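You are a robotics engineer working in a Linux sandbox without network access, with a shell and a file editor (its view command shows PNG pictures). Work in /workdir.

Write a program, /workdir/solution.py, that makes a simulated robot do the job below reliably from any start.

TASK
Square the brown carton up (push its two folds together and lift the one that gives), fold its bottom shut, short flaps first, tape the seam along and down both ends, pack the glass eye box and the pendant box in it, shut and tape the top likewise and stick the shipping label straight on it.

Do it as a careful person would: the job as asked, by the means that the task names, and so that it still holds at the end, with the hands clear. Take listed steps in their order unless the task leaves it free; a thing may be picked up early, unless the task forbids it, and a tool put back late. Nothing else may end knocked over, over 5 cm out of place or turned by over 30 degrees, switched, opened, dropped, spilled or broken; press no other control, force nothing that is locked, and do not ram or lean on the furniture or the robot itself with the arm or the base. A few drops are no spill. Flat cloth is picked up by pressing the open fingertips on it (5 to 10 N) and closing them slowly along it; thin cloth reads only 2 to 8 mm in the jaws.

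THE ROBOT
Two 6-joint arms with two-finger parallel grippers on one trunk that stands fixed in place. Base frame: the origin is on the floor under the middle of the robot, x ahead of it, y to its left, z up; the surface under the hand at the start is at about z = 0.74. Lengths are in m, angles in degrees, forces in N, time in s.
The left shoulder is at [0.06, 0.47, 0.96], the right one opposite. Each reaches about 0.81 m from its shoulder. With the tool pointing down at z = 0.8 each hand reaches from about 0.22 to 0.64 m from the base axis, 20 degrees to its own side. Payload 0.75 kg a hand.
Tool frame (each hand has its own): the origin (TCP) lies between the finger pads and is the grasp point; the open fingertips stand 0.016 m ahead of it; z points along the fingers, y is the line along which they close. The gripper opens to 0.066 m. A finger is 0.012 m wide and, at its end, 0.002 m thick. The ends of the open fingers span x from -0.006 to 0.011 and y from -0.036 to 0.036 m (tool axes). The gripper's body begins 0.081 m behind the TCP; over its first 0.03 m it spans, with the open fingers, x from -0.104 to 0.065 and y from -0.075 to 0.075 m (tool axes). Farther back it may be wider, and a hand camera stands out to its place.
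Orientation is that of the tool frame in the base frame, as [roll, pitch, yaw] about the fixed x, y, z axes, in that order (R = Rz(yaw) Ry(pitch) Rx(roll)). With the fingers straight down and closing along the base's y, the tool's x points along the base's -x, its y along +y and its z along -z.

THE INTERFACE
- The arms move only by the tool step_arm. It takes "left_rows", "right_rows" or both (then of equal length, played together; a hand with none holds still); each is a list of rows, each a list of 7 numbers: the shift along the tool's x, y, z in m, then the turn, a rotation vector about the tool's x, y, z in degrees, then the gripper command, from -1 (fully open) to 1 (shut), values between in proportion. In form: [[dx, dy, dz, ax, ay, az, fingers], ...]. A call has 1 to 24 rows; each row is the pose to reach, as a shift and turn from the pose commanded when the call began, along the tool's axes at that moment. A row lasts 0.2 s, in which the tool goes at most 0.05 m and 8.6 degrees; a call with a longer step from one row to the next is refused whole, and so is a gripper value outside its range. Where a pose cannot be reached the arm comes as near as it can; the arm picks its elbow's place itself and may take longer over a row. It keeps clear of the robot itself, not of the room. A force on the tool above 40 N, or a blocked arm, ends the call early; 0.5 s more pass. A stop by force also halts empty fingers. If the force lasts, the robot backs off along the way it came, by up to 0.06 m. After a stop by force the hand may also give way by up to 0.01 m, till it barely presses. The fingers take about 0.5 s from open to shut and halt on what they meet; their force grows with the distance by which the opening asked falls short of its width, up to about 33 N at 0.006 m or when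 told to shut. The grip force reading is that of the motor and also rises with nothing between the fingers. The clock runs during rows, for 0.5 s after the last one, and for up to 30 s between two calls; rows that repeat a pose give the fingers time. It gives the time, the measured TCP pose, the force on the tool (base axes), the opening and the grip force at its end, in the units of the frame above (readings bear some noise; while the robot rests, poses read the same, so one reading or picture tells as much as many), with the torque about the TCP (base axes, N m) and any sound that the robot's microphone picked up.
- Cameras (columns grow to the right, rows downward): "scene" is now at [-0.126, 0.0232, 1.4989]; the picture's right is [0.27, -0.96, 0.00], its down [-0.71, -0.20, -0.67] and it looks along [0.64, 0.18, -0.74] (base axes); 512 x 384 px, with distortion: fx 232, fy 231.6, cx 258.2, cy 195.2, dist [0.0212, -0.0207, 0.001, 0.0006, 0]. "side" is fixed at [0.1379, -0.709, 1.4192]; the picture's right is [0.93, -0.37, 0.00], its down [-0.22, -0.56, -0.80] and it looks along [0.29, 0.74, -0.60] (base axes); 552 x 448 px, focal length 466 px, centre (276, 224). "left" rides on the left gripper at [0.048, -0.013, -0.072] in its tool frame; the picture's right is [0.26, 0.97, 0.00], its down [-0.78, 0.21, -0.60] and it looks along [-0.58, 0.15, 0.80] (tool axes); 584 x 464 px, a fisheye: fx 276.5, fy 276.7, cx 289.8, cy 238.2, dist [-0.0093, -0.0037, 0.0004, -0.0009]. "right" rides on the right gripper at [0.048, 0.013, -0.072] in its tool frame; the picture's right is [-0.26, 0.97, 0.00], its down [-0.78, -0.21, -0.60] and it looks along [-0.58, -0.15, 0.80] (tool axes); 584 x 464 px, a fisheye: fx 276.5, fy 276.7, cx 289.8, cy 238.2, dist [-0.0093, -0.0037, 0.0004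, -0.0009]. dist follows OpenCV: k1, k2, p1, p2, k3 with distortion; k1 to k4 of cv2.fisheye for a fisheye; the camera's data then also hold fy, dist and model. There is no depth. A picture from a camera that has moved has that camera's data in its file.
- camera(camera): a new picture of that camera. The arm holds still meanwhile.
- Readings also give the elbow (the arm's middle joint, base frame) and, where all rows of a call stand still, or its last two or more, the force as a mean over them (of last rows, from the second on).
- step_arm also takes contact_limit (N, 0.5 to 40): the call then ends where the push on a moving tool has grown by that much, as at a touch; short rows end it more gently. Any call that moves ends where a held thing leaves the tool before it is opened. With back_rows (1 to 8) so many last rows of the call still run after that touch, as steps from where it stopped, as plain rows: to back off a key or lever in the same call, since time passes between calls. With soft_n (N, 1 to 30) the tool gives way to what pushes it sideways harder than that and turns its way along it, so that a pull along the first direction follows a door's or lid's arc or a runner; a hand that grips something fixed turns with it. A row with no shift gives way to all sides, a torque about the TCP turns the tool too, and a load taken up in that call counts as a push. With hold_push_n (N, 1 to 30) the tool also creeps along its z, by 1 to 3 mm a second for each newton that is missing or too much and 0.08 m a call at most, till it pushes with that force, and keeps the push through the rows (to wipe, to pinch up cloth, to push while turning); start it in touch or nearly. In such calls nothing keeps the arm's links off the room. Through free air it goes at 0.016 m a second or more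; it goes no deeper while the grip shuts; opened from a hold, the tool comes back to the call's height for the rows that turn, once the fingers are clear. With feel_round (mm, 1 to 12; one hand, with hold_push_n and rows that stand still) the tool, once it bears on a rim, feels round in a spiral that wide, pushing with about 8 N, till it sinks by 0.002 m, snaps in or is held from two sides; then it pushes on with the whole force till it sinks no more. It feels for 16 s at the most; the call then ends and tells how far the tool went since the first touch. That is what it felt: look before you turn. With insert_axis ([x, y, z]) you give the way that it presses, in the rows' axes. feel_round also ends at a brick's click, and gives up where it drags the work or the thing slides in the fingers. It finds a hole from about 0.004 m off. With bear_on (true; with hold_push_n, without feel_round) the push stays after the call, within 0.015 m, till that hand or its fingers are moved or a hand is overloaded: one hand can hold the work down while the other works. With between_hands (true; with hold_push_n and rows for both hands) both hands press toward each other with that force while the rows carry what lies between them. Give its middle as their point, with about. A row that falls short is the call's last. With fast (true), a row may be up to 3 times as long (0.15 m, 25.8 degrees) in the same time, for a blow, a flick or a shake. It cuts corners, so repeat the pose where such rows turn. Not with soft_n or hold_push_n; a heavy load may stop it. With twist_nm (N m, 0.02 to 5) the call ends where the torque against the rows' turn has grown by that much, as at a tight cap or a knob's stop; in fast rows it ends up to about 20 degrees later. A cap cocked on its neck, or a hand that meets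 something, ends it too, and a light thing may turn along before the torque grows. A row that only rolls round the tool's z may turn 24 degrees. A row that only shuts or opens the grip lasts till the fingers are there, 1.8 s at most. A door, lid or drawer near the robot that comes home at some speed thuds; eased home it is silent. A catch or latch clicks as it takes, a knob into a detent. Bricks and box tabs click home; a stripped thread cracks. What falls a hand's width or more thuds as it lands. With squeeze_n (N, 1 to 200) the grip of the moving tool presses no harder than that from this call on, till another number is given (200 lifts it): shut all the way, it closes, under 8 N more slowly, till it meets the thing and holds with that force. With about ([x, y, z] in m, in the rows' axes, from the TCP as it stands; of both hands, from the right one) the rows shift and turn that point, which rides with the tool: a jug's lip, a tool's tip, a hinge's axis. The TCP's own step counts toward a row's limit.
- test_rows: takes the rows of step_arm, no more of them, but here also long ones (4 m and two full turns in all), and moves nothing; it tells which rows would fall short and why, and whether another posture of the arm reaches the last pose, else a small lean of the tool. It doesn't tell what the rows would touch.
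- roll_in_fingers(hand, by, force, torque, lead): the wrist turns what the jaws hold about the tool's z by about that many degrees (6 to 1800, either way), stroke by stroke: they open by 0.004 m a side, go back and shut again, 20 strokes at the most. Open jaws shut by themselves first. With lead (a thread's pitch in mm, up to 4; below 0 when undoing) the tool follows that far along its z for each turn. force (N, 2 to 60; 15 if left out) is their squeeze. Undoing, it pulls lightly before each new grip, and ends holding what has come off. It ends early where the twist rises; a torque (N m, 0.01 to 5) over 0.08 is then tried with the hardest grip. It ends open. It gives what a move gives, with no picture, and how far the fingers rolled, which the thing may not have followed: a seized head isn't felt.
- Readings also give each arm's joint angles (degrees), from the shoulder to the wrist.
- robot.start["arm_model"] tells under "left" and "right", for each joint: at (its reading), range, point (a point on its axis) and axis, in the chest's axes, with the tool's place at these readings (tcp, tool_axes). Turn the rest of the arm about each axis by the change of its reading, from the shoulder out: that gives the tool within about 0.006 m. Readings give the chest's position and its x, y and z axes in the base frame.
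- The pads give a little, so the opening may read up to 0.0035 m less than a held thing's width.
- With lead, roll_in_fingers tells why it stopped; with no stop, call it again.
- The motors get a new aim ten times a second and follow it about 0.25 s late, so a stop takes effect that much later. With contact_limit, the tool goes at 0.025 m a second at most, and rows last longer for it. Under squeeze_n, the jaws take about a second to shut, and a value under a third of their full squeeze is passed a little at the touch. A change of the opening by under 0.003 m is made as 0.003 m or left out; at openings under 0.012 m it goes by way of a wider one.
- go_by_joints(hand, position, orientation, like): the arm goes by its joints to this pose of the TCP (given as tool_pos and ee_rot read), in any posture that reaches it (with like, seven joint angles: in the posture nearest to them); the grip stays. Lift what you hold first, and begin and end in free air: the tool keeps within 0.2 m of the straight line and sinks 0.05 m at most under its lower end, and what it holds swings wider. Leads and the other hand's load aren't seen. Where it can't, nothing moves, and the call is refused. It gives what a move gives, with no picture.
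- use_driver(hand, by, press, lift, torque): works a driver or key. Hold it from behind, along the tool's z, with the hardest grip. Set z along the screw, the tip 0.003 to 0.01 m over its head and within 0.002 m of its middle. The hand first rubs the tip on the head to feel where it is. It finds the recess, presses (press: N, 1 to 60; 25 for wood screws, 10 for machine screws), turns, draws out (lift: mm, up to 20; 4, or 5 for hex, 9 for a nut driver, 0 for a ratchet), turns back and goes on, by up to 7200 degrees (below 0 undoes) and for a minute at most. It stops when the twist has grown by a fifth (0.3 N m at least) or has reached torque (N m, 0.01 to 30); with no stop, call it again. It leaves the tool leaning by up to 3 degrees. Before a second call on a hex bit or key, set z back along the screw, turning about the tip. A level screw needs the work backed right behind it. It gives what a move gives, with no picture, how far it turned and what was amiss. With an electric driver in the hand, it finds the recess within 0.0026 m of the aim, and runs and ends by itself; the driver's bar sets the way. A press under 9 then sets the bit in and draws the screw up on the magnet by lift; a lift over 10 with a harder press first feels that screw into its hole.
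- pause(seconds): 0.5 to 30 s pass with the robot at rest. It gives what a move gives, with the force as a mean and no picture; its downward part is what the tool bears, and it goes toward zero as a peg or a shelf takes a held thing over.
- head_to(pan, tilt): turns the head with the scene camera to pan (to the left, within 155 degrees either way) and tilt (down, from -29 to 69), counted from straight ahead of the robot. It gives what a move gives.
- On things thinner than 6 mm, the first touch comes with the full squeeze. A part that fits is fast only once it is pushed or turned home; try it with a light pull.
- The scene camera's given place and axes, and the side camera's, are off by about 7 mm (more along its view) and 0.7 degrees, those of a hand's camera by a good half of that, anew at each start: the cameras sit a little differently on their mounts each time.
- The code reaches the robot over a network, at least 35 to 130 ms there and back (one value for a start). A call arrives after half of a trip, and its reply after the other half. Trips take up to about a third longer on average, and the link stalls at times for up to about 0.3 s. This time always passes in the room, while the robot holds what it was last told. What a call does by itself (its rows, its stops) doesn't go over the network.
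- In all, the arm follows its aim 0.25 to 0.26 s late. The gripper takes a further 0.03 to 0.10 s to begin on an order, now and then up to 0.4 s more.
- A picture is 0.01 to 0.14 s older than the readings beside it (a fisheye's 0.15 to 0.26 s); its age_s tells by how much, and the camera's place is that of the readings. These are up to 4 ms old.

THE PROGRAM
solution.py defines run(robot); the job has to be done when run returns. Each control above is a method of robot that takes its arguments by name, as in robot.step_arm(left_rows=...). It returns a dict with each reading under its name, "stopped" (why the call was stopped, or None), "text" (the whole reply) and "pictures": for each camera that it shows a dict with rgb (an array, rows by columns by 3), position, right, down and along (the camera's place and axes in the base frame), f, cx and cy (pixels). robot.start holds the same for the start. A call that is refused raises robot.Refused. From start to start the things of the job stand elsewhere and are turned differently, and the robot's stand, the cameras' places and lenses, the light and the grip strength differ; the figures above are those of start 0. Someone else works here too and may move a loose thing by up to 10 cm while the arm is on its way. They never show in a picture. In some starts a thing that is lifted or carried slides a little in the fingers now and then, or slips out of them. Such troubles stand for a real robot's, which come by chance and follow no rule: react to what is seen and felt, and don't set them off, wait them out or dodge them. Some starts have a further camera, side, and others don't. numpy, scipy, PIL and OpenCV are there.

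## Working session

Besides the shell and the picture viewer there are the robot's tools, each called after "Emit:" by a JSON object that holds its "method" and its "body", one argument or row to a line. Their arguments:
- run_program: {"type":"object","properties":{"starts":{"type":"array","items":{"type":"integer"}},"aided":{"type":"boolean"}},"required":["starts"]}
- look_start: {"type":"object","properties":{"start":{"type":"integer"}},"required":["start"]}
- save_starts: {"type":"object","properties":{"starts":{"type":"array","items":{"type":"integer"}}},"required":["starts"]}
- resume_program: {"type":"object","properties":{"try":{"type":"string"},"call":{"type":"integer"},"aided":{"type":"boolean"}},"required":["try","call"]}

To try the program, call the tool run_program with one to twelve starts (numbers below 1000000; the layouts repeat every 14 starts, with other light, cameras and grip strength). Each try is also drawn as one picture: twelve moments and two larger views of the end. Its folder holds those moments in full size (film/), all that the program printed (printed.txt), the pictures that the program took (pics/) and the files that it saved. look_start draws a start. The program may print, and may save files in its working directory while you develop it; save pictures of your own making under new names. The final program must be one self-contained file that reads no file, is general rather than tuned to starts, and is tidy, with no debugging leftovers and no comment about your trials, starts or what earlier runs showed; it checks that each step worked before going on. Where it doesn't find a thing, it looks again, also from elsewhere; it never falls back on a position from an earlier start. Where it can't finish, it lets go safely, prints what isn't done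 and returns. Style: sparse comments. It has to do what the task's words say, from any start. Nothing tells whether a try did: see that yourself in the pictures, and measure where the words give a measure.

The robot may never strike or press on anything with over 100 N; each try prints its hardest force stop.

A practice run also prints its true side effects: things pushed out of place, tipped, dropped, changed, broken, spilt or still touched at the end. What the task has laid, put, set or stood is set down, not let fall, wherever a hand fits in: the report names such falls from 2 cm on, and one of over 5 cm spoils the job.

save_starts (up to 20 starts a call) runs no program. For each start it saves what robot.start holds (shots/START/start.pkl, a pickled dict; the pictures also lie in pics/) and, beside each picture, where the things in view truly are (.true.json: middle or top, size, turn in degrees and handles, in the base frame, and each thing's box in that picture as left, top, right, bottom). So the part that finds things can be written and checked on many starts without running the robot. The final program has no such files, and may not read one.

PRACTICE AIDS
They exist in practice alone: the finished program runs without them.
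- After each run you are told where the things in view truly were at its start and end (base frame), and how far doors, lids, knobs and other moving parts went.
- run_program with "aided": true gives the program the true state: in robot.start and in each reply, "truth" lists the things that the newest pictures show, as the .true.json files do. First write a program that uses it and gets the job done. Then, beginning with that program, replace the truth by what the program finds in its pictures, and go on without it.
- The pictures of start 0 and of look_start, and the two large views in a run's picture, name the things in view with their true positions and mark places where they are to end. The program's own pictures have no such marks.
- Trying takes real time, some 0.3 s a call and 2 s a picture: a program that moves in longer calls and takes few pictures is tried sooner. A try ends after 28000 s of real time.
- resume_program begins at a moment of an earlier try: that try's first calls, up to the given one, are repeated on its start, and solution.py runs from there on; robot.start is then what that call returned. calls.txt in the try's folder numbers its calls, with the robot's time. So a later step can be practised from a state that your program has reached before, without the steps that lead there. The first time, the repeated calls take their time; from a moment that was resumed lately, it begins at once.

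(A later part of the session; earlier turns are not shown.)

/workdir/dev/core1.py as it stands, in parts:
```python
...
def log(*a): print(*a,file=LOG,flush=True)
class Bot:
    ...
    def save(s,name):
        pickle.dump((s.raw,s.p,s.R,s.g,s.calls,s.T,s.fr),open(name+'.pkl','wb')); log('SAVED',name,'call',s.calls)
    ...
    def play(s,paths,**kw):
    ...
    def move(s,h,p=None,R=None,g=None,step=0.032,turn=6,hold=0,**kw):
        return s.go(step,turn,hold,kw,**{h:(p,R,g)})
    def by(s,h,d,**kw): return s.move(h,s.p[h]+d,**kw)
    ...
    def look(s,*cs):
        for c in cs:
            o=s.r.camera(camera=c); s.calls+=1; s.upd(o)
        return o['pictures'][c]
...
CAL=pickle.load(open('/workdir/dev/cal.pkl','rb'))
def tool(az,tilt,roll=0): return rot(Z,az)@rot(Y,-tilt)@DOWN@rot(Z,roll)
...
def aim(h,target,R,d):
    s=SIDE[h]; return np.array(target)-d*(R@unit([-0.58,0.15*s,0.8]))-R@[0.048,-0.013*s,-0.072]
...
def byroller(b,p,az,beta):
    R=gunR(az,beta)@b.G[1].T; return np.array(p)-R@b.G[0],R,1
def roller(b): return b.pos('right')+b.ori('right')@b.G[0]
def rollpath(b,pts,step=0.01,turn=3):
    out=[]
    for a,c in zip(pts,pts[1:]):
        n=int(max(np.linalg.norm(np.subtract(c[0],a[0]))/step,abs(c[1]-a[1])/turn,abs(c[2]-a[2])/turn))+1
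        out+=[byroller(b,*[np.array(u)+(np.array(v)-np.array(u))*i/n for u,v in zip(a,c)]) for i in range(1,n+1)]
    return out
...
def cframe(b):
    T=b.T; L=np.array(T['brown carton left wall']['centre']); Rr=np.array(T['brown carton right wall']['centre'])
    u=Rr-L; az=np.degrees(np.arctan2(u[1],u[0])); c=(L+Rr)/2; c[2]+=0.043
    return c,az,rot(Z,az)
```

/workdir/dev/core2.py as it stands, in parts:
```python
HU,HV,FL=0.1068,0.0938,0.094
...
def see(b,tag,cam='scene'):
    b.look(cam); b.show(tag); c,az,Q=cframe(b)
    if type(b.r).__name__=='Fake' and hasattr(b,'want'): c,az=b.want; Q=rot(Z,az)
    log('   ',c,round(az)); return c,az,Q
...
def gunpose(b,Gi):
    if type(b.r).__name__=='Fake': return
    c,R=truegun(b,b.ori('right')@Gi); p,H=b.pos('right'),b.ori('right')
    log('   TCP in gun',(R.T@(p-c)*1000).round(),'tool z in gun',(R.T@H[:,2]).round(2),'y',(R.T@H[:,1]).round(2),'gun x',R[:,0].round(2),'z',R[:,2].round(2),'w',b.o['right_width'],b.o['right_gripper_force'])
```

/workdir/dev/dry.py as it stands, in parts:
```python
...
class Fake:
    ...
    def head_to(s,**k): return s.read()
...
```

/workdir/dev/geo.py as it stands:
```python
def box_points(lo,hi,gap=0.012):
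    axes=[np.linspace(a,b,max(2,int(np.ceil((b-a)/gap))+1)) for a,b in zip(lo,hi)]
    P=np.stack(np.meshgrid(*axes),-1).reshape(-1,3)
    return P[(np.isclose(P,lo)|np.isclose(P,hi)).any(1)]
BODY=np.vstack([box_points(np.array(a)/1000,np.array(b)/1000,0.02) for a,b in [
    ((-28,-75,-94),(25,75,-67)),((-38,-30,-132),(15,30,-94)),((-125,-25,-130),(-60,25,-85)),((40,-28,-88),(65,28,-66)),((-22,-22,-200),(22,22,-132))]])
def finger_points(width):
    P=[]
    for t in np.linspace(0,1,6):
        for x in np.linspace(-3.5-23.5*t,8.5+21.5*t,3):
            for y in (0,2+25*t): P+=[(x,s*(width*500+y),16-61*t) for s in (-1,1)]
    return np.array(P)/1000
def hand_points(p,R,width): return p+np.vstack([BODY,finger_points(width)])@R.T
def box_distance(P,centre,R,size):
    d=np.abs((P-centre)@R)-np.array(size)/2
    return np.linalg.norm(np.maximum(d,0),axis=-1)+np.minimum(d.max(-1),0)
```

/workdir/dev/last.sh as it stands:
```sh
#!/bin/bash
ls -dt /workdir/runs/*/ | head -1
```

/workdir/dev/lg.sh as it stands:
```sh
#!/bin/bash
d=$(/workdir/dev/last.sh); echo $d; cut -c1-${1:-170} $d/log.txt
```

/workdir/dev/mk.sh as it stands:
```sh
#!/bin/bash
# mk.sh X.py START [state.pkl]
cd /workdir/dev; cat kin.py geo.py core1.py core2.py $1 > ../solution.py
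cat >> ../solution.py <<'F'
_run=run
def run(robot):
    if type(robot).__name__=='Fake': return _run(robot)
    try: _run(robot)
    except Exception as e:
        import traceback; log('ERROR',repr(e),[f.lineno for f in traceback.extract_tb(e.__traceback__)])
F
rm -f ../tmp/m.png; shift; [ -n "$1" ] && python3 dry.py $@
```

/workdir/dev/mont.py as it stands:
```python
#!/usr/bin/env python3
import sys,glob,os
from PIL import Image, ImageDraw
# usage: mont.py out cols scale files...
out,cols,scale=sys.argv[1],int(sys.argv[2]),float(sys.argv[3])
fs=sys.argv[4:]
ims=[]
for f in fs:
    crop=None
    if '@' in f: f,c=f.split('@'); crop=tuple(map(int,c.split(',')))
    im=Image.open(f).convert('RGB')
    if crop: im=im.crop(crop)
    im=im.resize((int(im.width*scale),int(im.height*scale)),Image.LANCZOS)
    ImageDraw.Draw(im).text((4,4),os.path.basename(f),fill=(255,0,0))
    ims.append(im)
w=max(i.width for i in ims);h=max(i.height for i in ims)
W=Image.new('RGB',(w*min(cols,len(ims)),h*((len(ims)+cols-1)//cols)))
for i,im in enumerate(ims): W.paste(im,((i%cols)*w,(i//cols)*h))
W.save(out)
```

```bash
cd /workdir; dev/lg.sh 170 | grep -vE "^[0-9]+ [0-9]+ \(" 
```

```text
/workdir/runs/036_start1/
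   TCP in gun [-63. -20.  -6.] tool z in gun [ 0.61  0.03 -0.79] y [0.   1.   0.03] gun x [ 0.97 -0.01 -0.24] z [0.24 0.02 0.97] w 0.0217 27.7
127 285 r [ 0.461 -0.39   1.076] e [0 2 5] [ 0 -1  0] F [ 5  2 -3] w 21.7
   TCP in gun [-64. -18.  -5.] tool z in gun [ 0.62 -0.01 -0.78] y [-0.    1.   -0.01] gun x [ 0.94  0.22 -0.26] z [0.2  0.28 0.94] w 0.0217 27.4
129 286 r [ 0.453 -0.377  1.079] e [0 3 6] [ 0 -1  0] F [ 5  2 -3] w 21.7
   TCP in gun [-64. -17.  -5.] tool z in gun [ 0.62 -0.01 -0.78] y [ 0.    1.   -0.01] gun x [ 0.83  0.43 -0.34] z [0.07 0.54 0.84] w 0.0217 28.3
131 287 r [ 0.446 -0.364  1.083] e [1 2 6] [-1 -1  0] F [ 5  2 -2] w 21.7
   TCP in gun [-64. -16.  -4.] tool z in gun [ 0.62 -0.02 -0.78] y [ 0.01  1.   -0.01] gun x [ 0.67  0.57 -0.47] z [-0.14  0.72  0.68] w 0.0217 28.4
133 288 r [ 0.438 -0.351  1.086] e [0 2 7] [-1 -1  0] F [ 5  2 -2] w 21.7
   TCP in gun [-64. -15.  -4.] tool z in gun [ 0.62  0.   -0.79] y [0. 1. 0.] gun x [ 0.5   0.62 -0.6 ] z [-0.39  0.78  0.49] w 0.0217 27.8
135 290 r [ 0.431 -0.339  1.09 ] e [0 3 6] [-1 -1  0] F [ 4  2 -3] w 21.7
   TCP in gun [-62. -14.  -3.] tool z in gun [ 0.62 -0.01 -0.79] y [ 0.    1.   -0.01] gun x [ 0.31  0.58 -0.75] z [-0.62  0.73  0.3 ] w 0.0217 27.4
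137 291 r [ 0.423 -0.326  1.093] e [0 2 6] [-1 -1  0] F [ 4  3 -4] w 21.7
   TCP in gun [-62. -15.  -3.] tool z in gun [ 0.62 -0.01 -0.79] y [0.02 1.   0.  ] gun x [ 0.15  0.44 -0.88] z [-0.82  0.56  0.14] w 0.0217 28.4
139 292 r [ 0.415 -0.313  1.097] e [0 1 6] [ 0 -1  0] F [ 4  2 -3] w 21.7
   TCP in gun [-62. -14.  -2.] tool z in gun [ 0.62 -0.01 -0.79] y [ 0.01  1.   -0.01] gun x [ 0.06  0.26 -0.96] z [-0.95  0.32  0.03] w 0.0217 27.3
141 294 r [ 0.408 -0.3    1.1  ] e [-1  2  7] [ 0 -2  0] F [ 3  3 -3] w 21.7
   TCP in gun [-61. -15.  -1.] tool z in gun [ 0.61  0.   -0.79] y [0.   1.   0.01] gun x [ 0.01  0.03 -1.  ] z [-1.    0.01 -0.01] w 0.0217 28.3
inhand [-0.1613 -0.0381  0.1233] [ 0.5192 38.0728 -0.5263]
SAVED hang call 144
```

```bash
cd /workdir
cat > dev/e19.py <<'E'
def run(robot):
    b=Bot(robot,CAL[1],'/workdir/runs/036_start1/hang.pkl'); c,az,Q=cframe(b)
    Gi=tool(0,38).T; b.G=(np.array([-0.1613,-0.0381,0.1233]),Gi); r=0.011
    robot.head_to(pan=-10,tilt=48); b.calls+=1
    P=lambda u,z:c+Q@[u,0,z]
    def st(tag):
        cc,_,QQ=see(b,tag); log('   roller',(QQ.T@(roller(b)-cc)*1000).round()); gunpose(b,Gi)
    b.move('right',*byroller(b,P(HU+0.035,-0.05),az,92)); st('near')
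    b.move('right',*byroller(b,P(HU+r+0.002,-0.05),az,92),step=0.005); st('touch')
    b.move('right',*byroller(b,P(HU+r-0.008,-0.05),az,92),step=0.005); st('press')
    b.play({'right':rollpath(b,[(P(HU+r-0.008,-0.05),az,92),(P(HU+r-0.008,-0.005),az,92)],0.005)}); st('up')
    arc=[(P(HU+(r-0.008)*np.cos(t),(r-0.008)*np.sin(t)),az,92-20*t/1.57) for t in np.linspace(0,1.57,4)]
    b.play({'right':rollpath(b,arc+[(P(HU-0.03,r-0.008),az,70)],0.005)}); st('over')
    b.play({'right':rollpath(b,[(P(HU-0.03,r-0.008),az,70),(P(0.02,r-0.008),az,75)],0.008)}); st('mid'); b.look('side','left'); b.save('mid')
E
dev/mk.sh e19.py 1 036_start1/hang.pkl
```

```text
dry ok
```

Emit:
{"method": "resume_program", "body": {
  "try": "036_start1",
  "call": 144,
  "aided": true
}}

```text
start 1: the program ran to its end; ended at 308 s after 15 calls; force stops 0; side effects: carton back bottom is still touched; carton front bottom is still touched; parcel gun is still touched; picture: runs/037_start1/film.png
truly, at the start (base frame, m): brown carton middle [0.39, -0.009, 0.742], turned -88.0 degrees; glass eye box middle [0.313, 0.257, 0.765], turned 107.0 degrees; brown carton inside top [0.352, -0.01, 0.836], turned -88.0 degrees; pendant box middle [0.423, 0.271, 0.76], turned -88.0 degrees; shipping label middle [0.579, 0.175, 0.815], turned -74.0 degrees; brown carton left bottom flap middle [0.303, 0.001, 0.749], turned to 0.0 degrees (shut 90.0, open 0.0); brown carton front bottom flap middle [0.299, -0.012, 0.742], turned to 0.0 degrees (shut 90.0, open 0.0); brown carton left wall middle [0.389, 0.004, 0.749], turned to 2.0 degrees (shut 90.0, open 0.0); brown carton back bottom flap middle [0.306, -0.197, 0.752], turned to 0.0 degrees (shut 90.0, open 0.0);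 brown carton back wall middle [0.396, -0.193, 0.752], turned to 178.0 degrees (shut 90.0, open 0.0); brown carton left top flap middle [0.475, 0.007, 0.749], turned to 0.0 degrees (shut 90.0, open 0.0); brown carton front top flap middle [0.48, -0.005, 0.742], turned to 0.0 degrees (shut 90.0, open 0.0); brown carton back top flap middle [0.486, -0.19, 0.752], turned to 0.0 degrees (shut 90.0, open 0.0); label feeder middle [0.604, 0.182, 0.777], turned -74.0 degrees
truly, at the end (base frame, m): brown carton middle [0.31, -0.071, 0.876], turned -91.0 degrees; glass eye box middle [0.313, 0.257, 0.765], turned 107.0 degrees; brown carton inside top [0.404, -0.072, 0.913], turned -91.0 degrees; pendant box middle [0.423, 0.271, 0.76], turned -88.0 degrees; shipping label middle [0.579, 0.175, 0.815], turned -74.0 degrees; brown carton left bottom flap middle [0.407, -0.009, 0.916], turned to 89.9 degrees (shut 90.0, open 0.0); brown carton left wall middle [0.406, 0.038, 0.876], turned to 91.9 degrees (shut 90.0, open 0.0); red tape gun middle [0.405, -0.101, 1.083], turned -82.0 degrees; brown carton front bottom flap middle [0.357, -0.071, 0.919], turned to 90.2 degrees (shut 90.0, open 0.0); brown carton back bottom flap middle [0.452, -0.066, 0.919], turned to 90.2 degrees (shut 90.0, open 0.0); brown carton right bottom flap middle [0.402, -0.129, 0.916], turned to 89.9 degrees (shut 90.0, open 0.0); brown carton back wall middle [0.499, -0.066, 0.876], turned to 88.1 degrees (shut 90.0, open 0.0); brown carton left top flap middle [0.406, 0.038, 0.79], turned to 0.6 degrees (shut 90.0, open 0.0); brown carton front top flap middle [0.308, -0.071, 0.786], turned to -2.5 degrees (shut 90.0, open 0.0); label feeder middle [0.604, 0.182, 0.777], turned -74.0 degrees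; leaflet middle [0.795, -0.019, 0.873], turned -88.0 degrees
truly, parts that move: brown carton left bottom flap turns from 90 (shut) to 0 (open) degrees: 0 at the start, 0 to 89.9 on the way, 89.9 at the end; brown carton front bottom flap turns from 90 (shut) to 0 (open) degrees: 0 at the start, 0 to 90.2 on the way, 90.2 at the end; brown carton left wall turns from 90 (shut) to 0 (open) degrees: 2 at the start, 2 to 92 on the way, 91.9 at the end; brown carton back bottom flap turns from 90 (shut) to 0 (open) degrees: 0 at the start, 0 to 90.2 on the way, 90.2 at the end; brown carton back wall turns from 90 (shut) to 0 (open) degrees: 178 at the start, 88 to 178 on the way, 88.1 at the end; brown carton left top flap turns from 90 (shut) to 0 (open) degrees: 0 at the start, 0 to 0.6 on the way, 0.6 at the end; brown carton front top flap turns from 90 (shut) to 0 (open) degrees: 0 at the start, -2.5 to 0 on the way, -2.5 at the end; brown carton back top flap turns from 90 (shut) to 0 (open) degrees: 0 at the start, 0 to 4.3 on the way, 4.3 at the end
```

```bash
cd /workdir; dev/lg.sh 150 | grep -vE "^[0-9]+ [0-9]+ \(|^    \[" ; d=$(dev/last.sh); python3 dev/mont.py tmp/m.png 4 1.5 $(for f in $d/pics/*scene.png; do echo $f@130,90,350,300; done) $(ls $d/pics/*side.png | tail -1)@150,30,370,240
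```

```text
/workdir/runs/037_start1/
146 296 r [ 0.404 -0.256  1.071] e [-2  2 11] [ 1 -2 -1] F [ 0  0 -3] w 21.7
TRUTH 147 near ([0.31, -0.071, 0.876], -91.0, 90) lb=90 fb=90 kb=90 rb=90 lt=1 ft=-2 kt=4 rt=0 lw=92 kw=88 rw=92
   roller [138.   6. -38.]
   TCP in gun [-61. -15.  -2.] tool z in gun [ 0.62  0.   -0.79] y [0. 1. 0.] gun x [ 0.03  0.05 -1.  ] z [-1.    0.01 -0.03] w 0.0217 28.1
148 298 r [ 0.405 -0.234  1.071] e [ 0  0 10] [ 0 -2  0] F [-1 -2 -4] w 21.7
TRUTH 149 touch ([0.31, -0.071, 0.876], -91.0, 90) lb=90 fb=90 kb=90 rb=90 lt=1 ft=-2 kt=4 rt=0 lw=92 kw=88 rw=92
   roller [118.   8. -40.]
   TCP in gun [-62. -16.  -2.] tool z in gun [ 0.61  0.06 -0.79] y [0.01 1.   0.08] gun x [ 0.03  0.04 -1.  ] z [-1.   -0.06 -0.03] w 0.0217 28.0
150 299 r [ 0.405 -0.224  1.071] e [ 2 -4 10] [-1 -2  0] F [-2 -4 -5] w 21.7
TRUTH 151 press ([0.31, -0.071, 0.876], -91.0, 90) lb=90 fb=90 kb=90 rb=90 lt=1 ft=-2 kt=4 rt=0 lw=92 kw=88 rw=92
   roller [118.  10. -41.]
   TCP in gun [-61. -15.  -2.] tool z in gun [ 0.61  0.02 -0.79] y [0.01 1.   0.03] gun x [ 0.03  0.01 -1.  ] z [-1.   -0.02 -0.03] w 0.0217 27.9
152 302 r [ 0.405 -0.224  1.116] e [ 1 -1  3] [-2 -2  0] F [ 1 -1 -6] w 21.7
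TRUTH 153 up ([0.31, -0.071, 0.877], -91.0, 90) lb=90 fb=90 kb=90 rb=90 lt=1 ft=-2 kt=4 rt=0 lw=92 kw=88 rw=92
   roller [118.   7.  -4.]
   TCP in gun [-62. -15.  -2.] tool z in gun [ 0.62  0.   -0.78] y [0. 1. 0.] gun x [ 0.03 -0.   -1.  ] z [-1.    0.01 -0.03] w 0.0217 27.8
154 306 r [ 0.406 -0.112  1.126] e [-1  1 11] [ 0 -2 -1] F [-2 -4 -4] w 21.7
TRUTH 155 over ([0.31, -0.071, 0.876], -91.0, 90) lb=90 fb=90 kb=90 rb=90 lt=1 ft=-2 kt=4 rt=0 lw=92 kw=88 rw=92
   roller [76.  6. 14.]
   TCP in gun [-61. -14.  -2.] tool z in gun [ 0.62  0.01 -0.79] y [0.01 1.   0.02] gun x [ 0.04 -0.35 -0.94] z [-1.   -0.   -0.04] w 0.0217 28.8
156 308 r [ 0.406 -0.073  1.128] e [-1  2 11] [ 0 -2 -1] F [-2 -4 -3] w 21.7
TRUTH 157 mid ([0.31, -0.071, 0.876], -91.0, 90) lb=90 fb=90 kb=90 rb=90 lt=1 ft=-2 kt=4 rt=0 lw=92 kw=88 rw=92
   roller [19.  6. 14.]
   TCP in gun [-62. -13.  -3.] tool z in gun [ 0.62  0.03 -0.78] y [0.01 1.   0.04] gun x [ 0.04 -0.27 -0.96] z [-1.   -0.02 -0.03] w 0.0217 28.6
SAVED mid call 159
```

View /workdir/tmp/m.png

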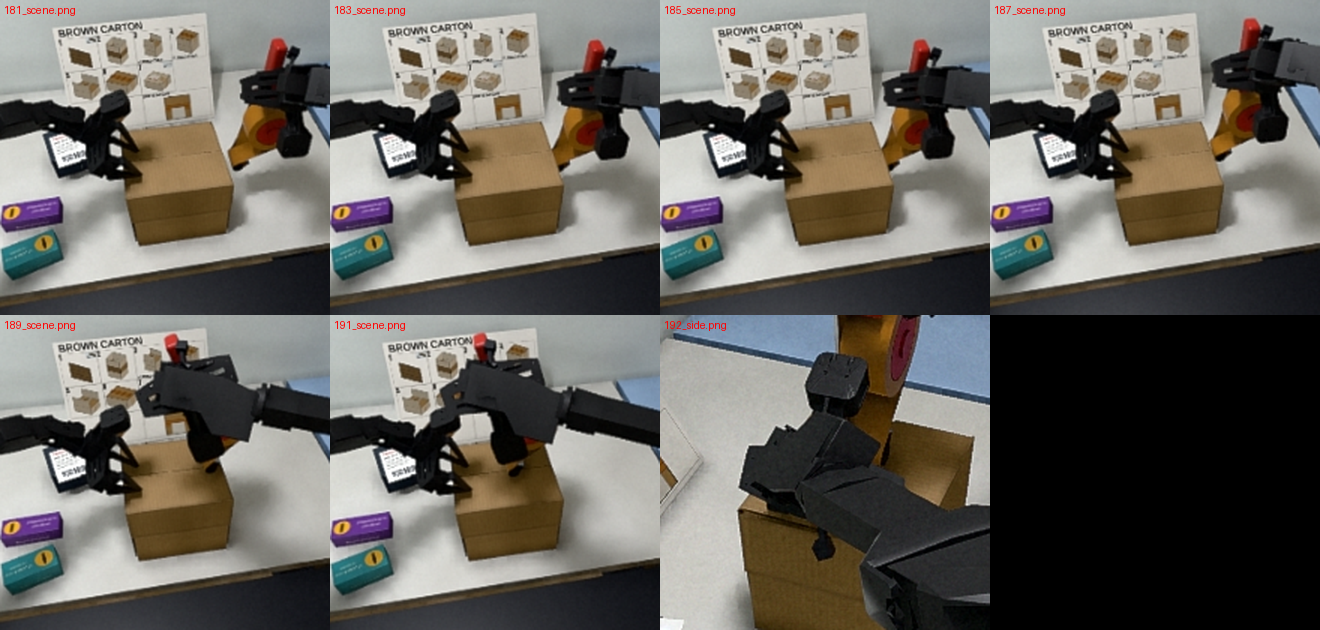

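```bash
cd /workdir; d=$(dev/last.sh); python3 - <<E
import cv2,glob
a=cv2.imread(sorted(glob.glob('$d/pics/*left.png'))[-1]); b=cv2.imread(sorted(glob.glob('$d/pics/*scene.png'))[-1])[170:250,200:300]
a=cv2.convertScaleAbs(a,alpha=1.6); b=cv2.resize(cv2.convertScaleAbs(b,alpha=1.4),(580,464),interpolation=cv2.INTER_CUBIC)
cv2.imwrite('tmp/m.png',cv2.hconcat([a,b]))
E
```

```text
(no output)
```

View /workdir/tmp/m.png

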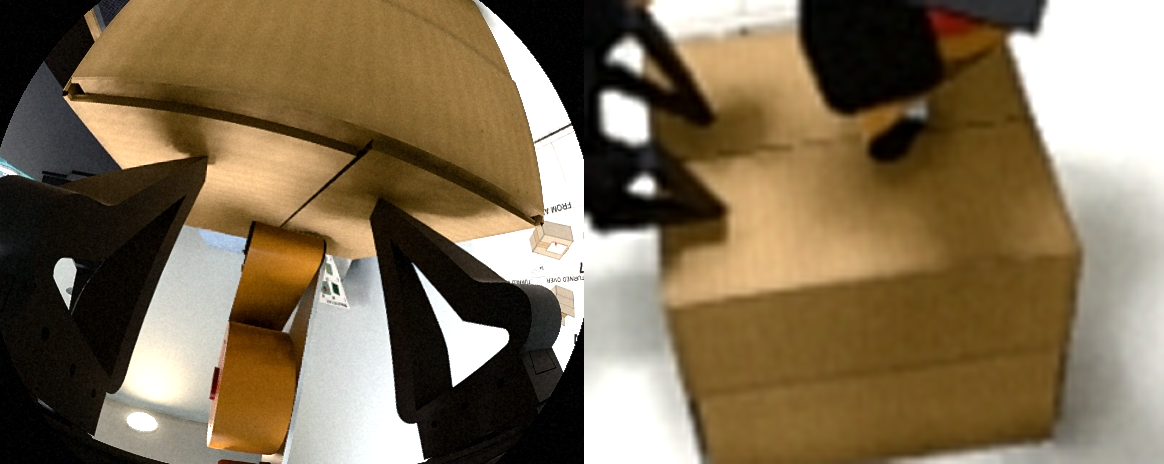

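```bash
cd /workdir; cat > dev/e20.py <<'E'
def run(robot):
    b=Bot(robot,CAL[1],'/workdir/runs/037_start1/mid.pkl'); c,az,Q=cframe(b)
    Gi=tool(0,38).T; b.G=(np.array([-0.1613,-0.0381,0.1233]),Gi); r=0.011
    P=lambda u,z:c+Q@[u,-0.005,z]
    def st(tag):
        cc,_,QQ=see(b,tag); log('   roller',(QQ.T@(roller(b)-cc)*1000).round())
    for be in (75,50):
        b.by('right',[0,0,0.03]); b.move('right',*byroller(b,P(0.095,0.02),az,be))
        b.play({'right':rollpath(b,[(P(0.095,0.02),az,be),(P(0.095,-0.007),az,be),(P(0.04,-0.007),az,be)],0.005)}); st('top')
    b.by('right',[0,0,0.03]); b.move('right',*byroller(b,P(HU+0.04,0.03),az,100)); b.move('right',*byroller(b,P(HU+0.03,-0.07),az,105))
    b.move('right',*byroller(b,P(HU+r-0.016,-0.07),az,105),step=0.005); st('press')
    b.play({'right':rollpath(b,[(P(HU+r-0.016,-0.07),az,105),(P(HU+r-0.016,-0.015),az,105)],0.005)}); st('up')
    arc=[(P(HU-0.005-0.003*t,-0.015+0.005*t),az,105-20*t) for t in (0,1)]
    b.play({'right':rollpath(b,arc+[(P(HU-0.02,-0.007),az,70),(P(0.02,-0.007),az,70)],0.005)}); st('over'); b.save('mid')
E
dev/mk.sh e20.py 1 037_start1/mid.pkl
```

```text
165 0 r [ 0.402 -0.062  1.119] e [ 0  1 -1] [0 0 0] F [0 0 0] w 66.1 
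165 both hands 10 4 [-109.  -25. -130.] [  7. -75. -67.]
DRY FAIL RuntimeError('limit right [ 0.4026 -0.0172  1.092 ] None') [264, 256] <FrameSummary file <string>, line 88 in play>
```

Emit:
{"method": "resume_program", "body": {
  "try": "037_start1",
  "call": 159,
  "aided": true
}}

```text
start 1: the program ran to its end; ended at 317 s after 6 calls; force stops 0; side effects: carton back bottom is still touched; carton front bottom is still touched; parcel gun is still touched; picture: runs/038_start1/film.png
truly, at the start (base frame, m): brown carton middle [0.39, -0.009, 0.742], turned -88.0 degrees; glass eye box middle [0.313, 0.257, 0.765], turned 107.0 degrees; brown carton inside top [0.352, -0.01, 0.836], turned -88.0 degrees; pendant box middle [0.423, 0.271, 0.76], turned -88.0 degrees; shipping label middle [0.579, 0.175, 0.815], turned -74.0 degrees; brown carton left bottom flap middle [0.303, 0.001, 0.749], turned to 0.0 degrees (shut 90.0, open 0.0); brown carton front bottom flap middle [0.299, -0.012, 0.742], turned to 0.0 degrees (shut 90.0, open 0.0); brown carton left wall middle [0.389, 0.004, 0.749], turned to 2.0 degrees (shut 90.0, open 0.0); brown carton back bottom flap middle [0.306, -0.197, 0.752], turned to 0.0 degrees (shut 90.0, open 0.0); brown carton back wall middle [0.396, -0.193, 0.752], turned to 178.0 degrees (shut 90.0, open 0.0); brown carton left top flap middle [0.475, 0.007, 0.749], turned to 0.0 degrees (shut 90.0, open 0.0); brown carton front top flap middle [0.48, -0.005, 0.742], turned to 0.0 degrees (shut 90.0, open 0.0); brown carton back top flap middle [0.486, -0.19, 0.752], turned to 0.0 degrees (shut 90.0, open 0.0); label feeder middle [0.604, 0.182, 0.777], turned -74.0 degrees
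truly, at the end (base frame, m): brown carton middle [0.31, -0.071, 0.876], turned -91.0 degrees; glass eye box middle [0.313, 0.257, 0.765], turned 107.0 degrees; brown carton inside top [0.405, -0.072, 0.913], turned -91.0 degrees; pendant box middle [0.423, 0.271, 0.76], turned -88.0 degrees; shipping label middle [0.579, 0.175, 0.815], turned -74.0 degrees; brown carton left bottom flap middle [0.407, -0.009, 0.916], turned to 90.0 degrees (shut 90.0, open 0.0); brown carton left wall middle [0.406, 0.038, 0.876], turned to 92.0 degrees (shut 90.0, open 0.0); red tape gun middle [0.396, -0.108, 1.087], turned -93.0 degrees; brown carton front bottom flap middle [0.357, -0.071, 0.919], turned to 90.2 degrees (shut 90.0, open 0.0); brown carton back bottom flap middle [0.452, -0.066, 0.919], turned to 90.2 degrees (shut 90.0, open 0.0); brown carton right bottom flap middle [0.402, -0.129, 0.916], turned to 90.0 degrees (shut 90.0, open 0.0); brown carton back wall middle [0.499, -0.066, 0.876], turned to 88.0 degrees (shut 90.0, open 0.0); brown carton left top flap middle [0.406, 0.038, 0.79], turned to 0.6 degrees (shut 90.0, open 0.0); brown carton front top flap middle [0.308, -0.071, 0.786], turned to -2.6 degrees (shut 90.0, open 0.0); label feeder middle [0.604, 0.182, 0.777], turned -74.0 degrees; leaflet middle [0.795, -0.019, 0.873], turned -88.0 degrees
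truly, parts that move: brown carton left bottom flap turns from 90 (shut) to 0 (open) degrees: 0 at the start, 0 to 90 on the way, 90 at the end; brown carton front bottom flap turns from 90 (shut) to 0 (open) degrees: 0 at the start, 0 to 90.3 on the way, 90.2 at the end; brown carton left wall turns from 90 (shut) to 0 (open) degrees: 2 at the start, 2 to 92 on the way, 92 at the end; brown carton back bottom flap turns from 90 (shut) to 0 (open) degrees: 0 at the start, 0 to 90.2 on the way, 90.2 at the end; brown carton back wall turns from 90 (shut) to 0 (open) degrees: 178 at the start, 88 to 178 on the way, 88 at the end; brown carton left top flap turns from 90 (shut) to 0 (open) degrees: 0 at the start, 0 to 0.6 on the way, 0.6 at the end; brown carton front top flap turns from 90 (shut) to 0 (open) degrees: 0 at the start, -2.6 to 0 on the way, -2.6 at the end; brown carton back top flap turns from 90 (shut) to 0 (open) degrees: 0 at the start, 0 to 0 on the way, 0 at the end
```

```bash
cd /workdir; dev/lg.sh 150 | grep -vE "^[0-9]+ [0-9]+ \(|^    \[" ; d=$(dev/last.sh); python3 dev/mont.py tmp/m.png 3 2.5 $(for f in $d/pics/*scene.png; do echo $f@190,140,350,270; done)
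```

```text
/workdir/runs/038_start1/
160 309 r [ 0.406 -0.073  1.158] e [-3  4  7] [ 0 -2 -1] F [-2 -6 -6] w 21.7
161 310 r [ 0.401 -0.148  1.145] e [-2  5  3] [ 0 -2 -1] F [ 2  5 -2] w 21.7
162 314 r [ 0.402 -0.093  1.118] e [ 3 -3 22] [-1 -4  0] F [-1 -4  5] w 21.7 heard: rip, rip, rip
TRUTH 163 top ([0.31, -0.071, 0.876], -91.0, 90) lb=90 fb=90 kb=90 rb=90 lt=1 ft=-2 kt=4 rt=0 lw=92 kw=88 rw=92
   roller [47. 11. 16.]
164 315 r [ 0.402 -0.093  1.148] e [-4  3  9] [ 0 -2  0] F [-2 -5 -6] w 21.7
165 317 r [ 0.402 -0.062  1.119] e [-1  4  7] [ 1 -2 -1] F [-3 -6 -6] w 21.7
ERROR RuntimeError('limit right [ 0.4026 -0.0172  1.092 ] None') [265, 256, 88]
```

View /workdir/tmp/m.png

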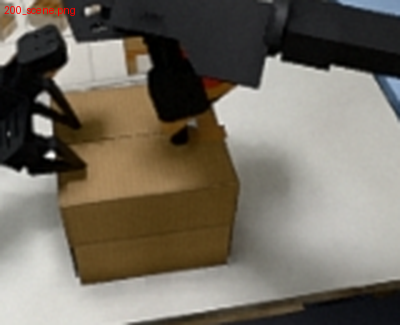

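```bash
cd /workdir; d=$(dev/last.sh); python3 - <<E
import cv2,glob
b=cv2.imread(sorted(glob.glob('$d/pics/*scene.png'))[-1])[165:235,220:310]
a=cv2.imread(sorted(glob.glob('$d/film/*.png'))[-1])[165:235,220:310]
f=lambda b:cv2.resize(cv2.convertScaleAbs(b,alpha=1.4),(540,420),interpolation=cv2.INTER_CUBIC)
cv2.imwrite('tmp/m.png',cv2.hconcat([f(b),f(a)]))
E
```

```text
(no output)
```

View /workdir/tmp/m.png

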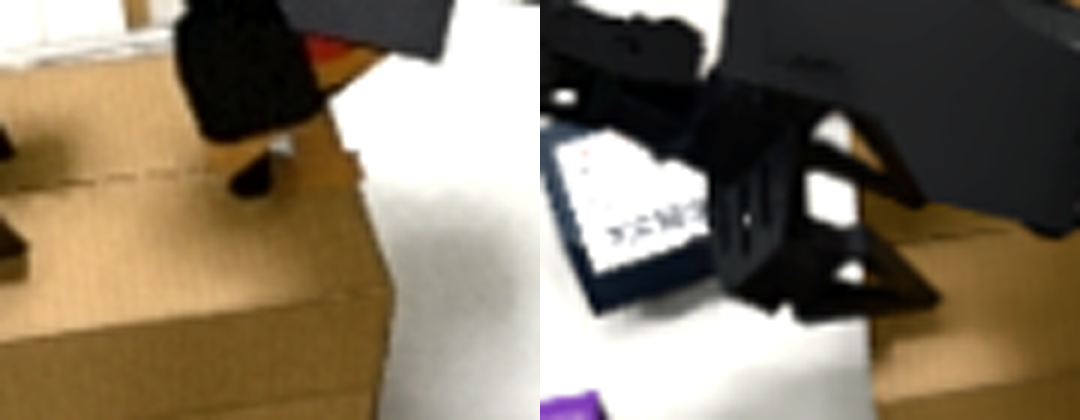

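```bash
cd /workdir
cat > dev/e20.py <<'E'
def run(robot):
    b=Bot(robot,CAL[1],'/workdir/runs/037_start1/mid.pkl'); c,az,Q=cframe(b)
    Gi=tool(0,38).T; b.G=(np.array([-0.1613,-0.0381,0.1233]),Gi); r=0.011
    P=lambda u,z:c+Q@[u,-0.007,z]
    def st(tag):
        cc,_,QQ=see(b,tag); log('   roller',(QQ.T@(roller(b)-cc)*1000).round())
    def roll(*pts,step=0.005): b.play({'right':rollpath(b,[(P(u,z),az,be) for u,z,be in pts],step)})
    b.by('right',[0,0,0.03]); b.move('right',*byroller(b,P(HU+0.04,0.03),az,95)); b.move('right',*byroller(b,P(HU+0.03,-0.07),az,95))
    b.move('right',*byroller(b,P(HU+r-0.012,-0.07),az,95),step=0.005); st('press')
    roll((HU-0.001,-0.07,95),(HU-0.001,-0.045,95)); st('up')
    roll((HU-0.001,-0.045,95),(HU-0.008,-0.045,95));  roll((HU-0.008,-0.045,95),(HU-0.008,-0.02,95)); st('up')
    roll((HU-0.008,-0.02,95),(HU-0.010,-0.008,88),(HU-0.02,-0.005,80),(0.04,-0.005,80)); st('over'); b.save('mid')
    roll((0.04,-0.005,80),(0.04,0.03,80),(0.01,0.03,80)); st('lifted')
    roll((0.01,0.03,80),(0.0,0.0,100)); st('tilt')
    for be in (115,125,135):
        roll((0,0,be-10),(0,0,be)); st('tilt')
E
dev/mk.sh e20.py 1 037_start1/mid.pkl
```

```text
180 right joint jump [ 35. -18. 136. -97.   7. -19.]
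180 right j6 7
dry ok
```

Emit:
{"method": "resume_program", "body": {
  "try": "037_start1",
  "call": 159,
  "aided": true
}}

```text
start 1: the program ran to its end; ended at 334 s after 22 calls; force stops 0; side effects: carton back bottom is still touched; carton front bottom is still touched; parcel gun is still touched; picture: runs/039_start1/film.png
truly, at the start (base frame, m): brown carton middle [0.39, -0.009, 0.742], turned -88.0 degrees; glass eye box middle [0.313, 0.257, 0.765], turned 107.0 degrees; brown carton inside top [0.352, -0.01, 0.836], turned -88.0 degrees; pendant box middle [0.423, 0.271, 0.76], turned -88.0 degrees; shipping label middle [0.579, 0.175, 0.815], turned -74.0 degrees; brown carton left bottom flap middle [0.303, 0.001, 0.749], turned to 0.0 degrees (shut 90.0, open 0.0); brown carton front bottom flap middle [0.299, -0.012, 0.742], turned to 0.0 degrees (shut 90.0, open 0.0); brown carton left wall middle [0.389, 0.004, 0.749], turned to 2.0 degrees (shut 90.0, open 0.0); brown carton back bottom flap middle [0.306, -0.197, 0.752], turned to 0.0 degrees (shut 90.0, open 0.0); brown carton back wall middle [0.396, -0.193, 0.752], turned to 178.0 degrees (shut 90.0, open 0.0); brown carton left top flap middle [0.475, 0.007, 0.749], turned to 0.0 degrees (shut 90.0, open 0.0); brown carton front top flap middle [0.48, -0.005, 0.742], turned to 0.0 degrees (shut 90.0, open 0.0); brown carton back top flap middle [0.486, -0.19, 0.752], turned to 0.0 degrees (shut 90.0, open 0.0); label feeder middle [0.604, 0.182, 0.777], turned -74.0 degrees
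truly, at the end (base frame, m): brown carton middle [0.313, -0.068, 0.876], turned -91.0 degrees; glass eye box middle [0.313, 0.257, 0.765], turned 107.0 degrees; brown carton inside top [0.407, -0.069, 0.913], turned -91.0 degrees; pendant box middle [0.423, 0.271, 0.76], turned -88.0 degrees; shipping label middle [0.579, 0.175, 0.815], turned -74.0 degrees; brown carton left bottom flap middle [0.41, -0.006, 0.916], turned to 90.0 degrees (shut 90.0, open 0.0); brown carton left wall middle [0.409, 0.041, 0.876], turned to 91.9 degrees (shut 90.0, open 0.0); red tape gun middle [0.4, -0.204, 1.003], turned 91.0 degrees; brown carton front bottom flap middle [0.36, -0.068, 0.919], turned to 90.3 degrees (shut 90.0, open 0.0); brown carton back bottom flap middle [0.455, -0.063, 0.919], turned to 90.2 degrees (shut 90.0, open 0.0); brown carton back wall middle [0.502, -0.064, 0.876], turned to 88.1 degrees (shut 90.0, open 0.0); brown carton left top flap middle [0.409, 0.041, 0.79], turned to 0.6 degrees (shut 90.0, open 0.0); brown carton right wall middle [0.407, -0.173, 0.876], turned to 91.9 degrees (shut 90.0, open 0.0); brown carton front top flap middle [0.31, -0.068, 0.786], turned to -3.5 degrees (shut 90.0, open 0.0); brown carton right top flap middle [0.406, -0.173, 0.79], turned to 0.0 degrees (shut 90.0, open 0.0); label feeder middle [0.604, 0.182, 0.777], turned -74.0 degrees
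truly, parts that move: brown carton left bottom flap turns from 90 (shut) to 0 (open) degrees: 0 at the start, 0 to 90 on the way, 90 at the end; brown carton front bottom flap turns from 90 (shut) to 0 (open) degrees: 0 at the start, 0 to 90.3 on the way, 90.3 at the end; brown carton left wall turns from 90 (shut) to 0 (open) degrees: 2 at the start, 2 to 92 on the way, 91.9 at the end; brown carton back bottom flap turns from 90 (shut) to 0 (open) degrees: 0 at the start, 0 to 90.3 on the way, 90.2 at the end; brown carton back wall turns from 90 (shut) to 0 (open) degrees: 178 at the start, 88 to 178 on the way, 88.1 at the end; brown carton left top flap turns from 90 (shut) to 0 (open) degrees: 0 at the start, 0 to 0.6 on the way, 0.6 at the end; brown carton front top flap turns from 90 (shut) to 0 (open) degrees: 0 at the start, -3.6 to 0 on the way, -3.5 at the end; brown carton back top flap turns from 90 (shut) to 0 (open) degrees: 0 at the start, 0 to 0 on the way, 0 at the end
```

```bash
cd /workdir; dev/lg.sh 150 | grep -vE "^[0-9]+ [0-9]+ \(|^    \[" | sed 's/lb=.*fb/fb/;s/rb=.*//' ; d=$(dev/last.sh); python3 dev/mont.py tmp/m.png 3 2.5 $(for f in $d/pics/*scene.png; do echo $f@200,140,360,260; done)
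```

```text
/workdir/runs/039_start1/
160 309 r [ 0.406 -0.073  1.158] e [-3  4  7] [ 0 -2 -1] F [-2 -6 -7] w 21.7
161 311 r [ 0.398 -0.271  1.148] e [-2  2  7] [-1 -2 -1] F [ 3  4 -2] w 21.7
162 313 r [ 0.398 -0.261  1.048] e [ 0 -1 11] [ 0 -2 -1] F [ 0  0 -2] w 21.7
163 315 r [ 0.399 -0.23   1.048] e [ 3 -6 10] [-2 -2  0] F [-2 -6 -5] w 21.7
TRUTH 164 press ([0.31, -0.071, 0.876], -91.0, 90) fb=90 kb=90 
   roller [118.   4. -62.]
165 316 r [ 0.399 -0.23   1.073] e [ 3 -3  3] [-2 -2  0] F [ 2 -1 -8] w 21.7
TRUTH 166 up ([0.31, -0.071, 0.876], -91.0, 90) fb=90 kb=90 
   roller [117.   2. -44.]
167 318 r [ 0.399 -0.223  1.073] e [ 4 -8  8] [-3 -2  0] F [-2 -6 -6] w 21.7
168 319 r [ 0.399 -0.223  1.098] e [ 3 -5  2] [-3 -2  0] F [ 2 -1 -6] w 21.7
TRUTH 169 up ([0.311, -0.07, 0.877], -91.0, 90) fb=90 kb=90 
   roller [116.   2. -21.]
170 323 r [ 0.4   -0.111  1.121] e [ 0 -1 18] [-1 -3  0] F [-1 -4  0] w 23.2 heard: rip, rip
TRUTH 171 over ([0.313, -0.068, 0.876], -91.0, 90) fb=90 kb=90 
   roller [45.  4. 13.]
SAVED mid call 171
172 327 r [ 0.4   -0.081  1.156] e [-4  4  7] [ 0 -2 -1] F [-2 -5 -7] w 21.7 heard: rip
TRUTH 173 lifted ([0.313, -0.068, 0.876], -91.0, 90) fb=90 kb=90 
   roller [ 7. -5. 38.]
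174 329 r [ 0.399 -0.141  1.112] e [-1  1 15] [ 1 -3 -1] F [2 3 3] w 21.7
TRUTH 175 tilt ([0.313, -0.068, 0.876], -91.0, 90) fb=90 kb=90 
   roller [-3.  1. 16.]
176 331 r [ 0.399 -0.189  1.087] e [ 1  0 13] [ 1 -2 -1] F [3 2 1] w 21.7 heard: snap, rip
TRUTH 177 tilt ([0.313, -0.068, 0.876], -91.0, 90) fb=90 kb=90 
   roller [-3.  1. 16.]
178 332 r [ 0.399 -0.216  1.063] e [ 2  1 13] [ 1 -2 -1] F [3 3 1] w 21.7
TRUTH 179 tilt ([0.313, -0.068, 0.876], -91.0, 90) fb=90 kb=90 
   roller [-3.  1. 16.]
180 334 r [ 0.399 -0.239  1.036] e [ 4  0 23] [ 3 -2 -2] F [3 2 5] w 21.7
TRUTH 181 tilt ([0.313, -0.068, 0.876], -91.0, 90) fb=90 kb=90 
   roller [-4.  5. 32.]
```

View /workdir/tmp/m.png

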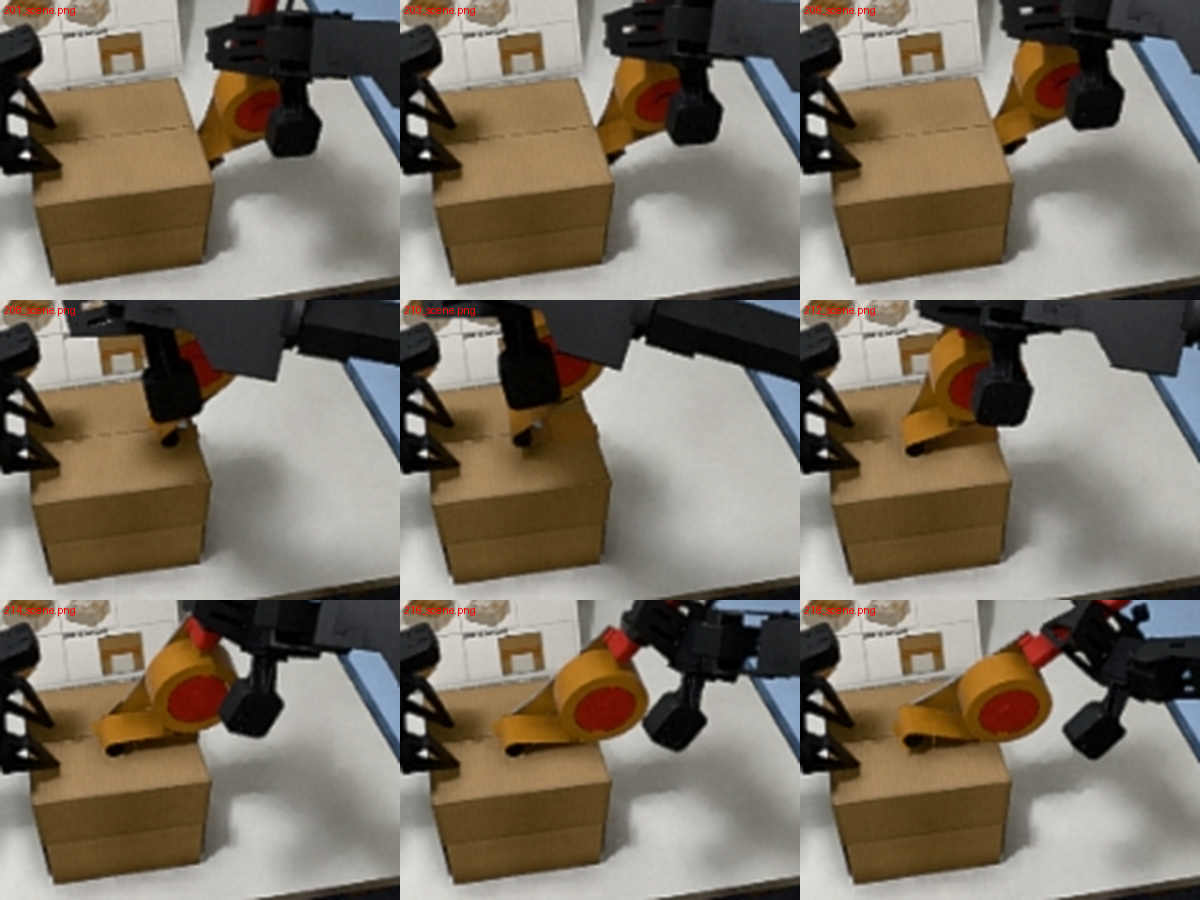

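```bash
cd /workdir
cat >> dev/core2.py <<'E'
def heard(b): return [l for l in b.o['text'].split('\n') if l.startswith('heard')]
E
cat > dev/e21.py <<'E'
def run(robot):
    b=Bot(robot,CAL[1],'/workdir/runs/037_start1/mid.pkl'); c,az,Q=cframe(b)
    Gi=tool(0,38).T; b.G=(np.array([-0.1613,-0.0381,0.1233]),Gi); r=0.011
    P=lambda u,z:c+Q@[u,-0.007,z]
    def st(tag):
        cc,_,QQ=see(b,tag); log('   roller',(QQ.T@(roller(b)-cc)*1000).round())
    def roll(*pts,step=0.005): b.play({'right':rollpath(b,[(P(u,z),az,be) for u,z,be in pts],step)})
    b.by('left',[0,0,-0.003])
    b.by('right',[0,0,0.03]); b.move('right',*byroller(b,P(HU+0.04,0.03),az,98))
    for be,d in [(98,0.026),(115,0.02),(115,0.028),(98,0.036),(115,0.038)]:
        b.move('right',*byroller(b,P(HU+0.03,-0.07),az,be)); U=HU+r-d
        b.move('right',*byroller(b,P(U,-0.07),az,be),step=0.007)
        roll((U,-0.07,be),(U,-0.03,be)); h=heard(b); st(f'up {be} {d}')
        if h: break
        b.move('right',*byroller(b,P(HU+0.03,-0.03),az,be))
    b.save('wall')
    roll((U,-0.03,be),(U,-0.02,98),(U-0.005,-0.005,95),(0.04,-0.005,90)); st('over'); b.save('mid')
    b.by('left',[0,0.03,0.03]); b.by('left',[0,0.12,0.02]); st('free')
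    roll((0.04,-0.005,90),(-0.095,-0.005,98),step=0.008); st('end'); b.save('end')
    b.move('left',aim('left',P(-HU,-0.02),tool(-120,55),0.26),tool(-120,55))
    roll((-0.095,-0.005,98),(-0.12,0.005,98),(-0.17,0.005,98)); st('out'); b.look('left')
    roll((-0.17,0.005,98),(-0.165,-0.02,110)); st('cut'); b.look('left')
    b.by('right',[0,0,0.06]); b.by('right',[0,-0.2,0.03]); st('away'); b.look('left','side'); b.save('cut')
E
dev/mk.sh e21.py 1 037_start1/mid.pkl
```

```text
160 left red tape gun -28
188 right ROW TOO LONG 0 [0.0015 0.0657 0.0046] [-2.7824 -1.0834 -2.5863]
188 right joint jump [ 39. -19. 126. -39.  29. -95.]
190 left red tape gun -28
191 left red tape gun -2
dry ok
```

```bash
cd /workdir; sed -i "s/    roll((U,-0.03,be),(U,-0.02,98)/    b.move('right',*byroller(b,P(U,-0.03),az,be),step=0.007); roll((U,-0.03,be),(U,-0.02,98)/" dev/e21.py; dev/mk.sh e21.py 1 037_start1/mid.pkl
```

```text
160 left red tape gun -28
191 left red tape gun -28
192 left red tape gun -2
dry ok
```

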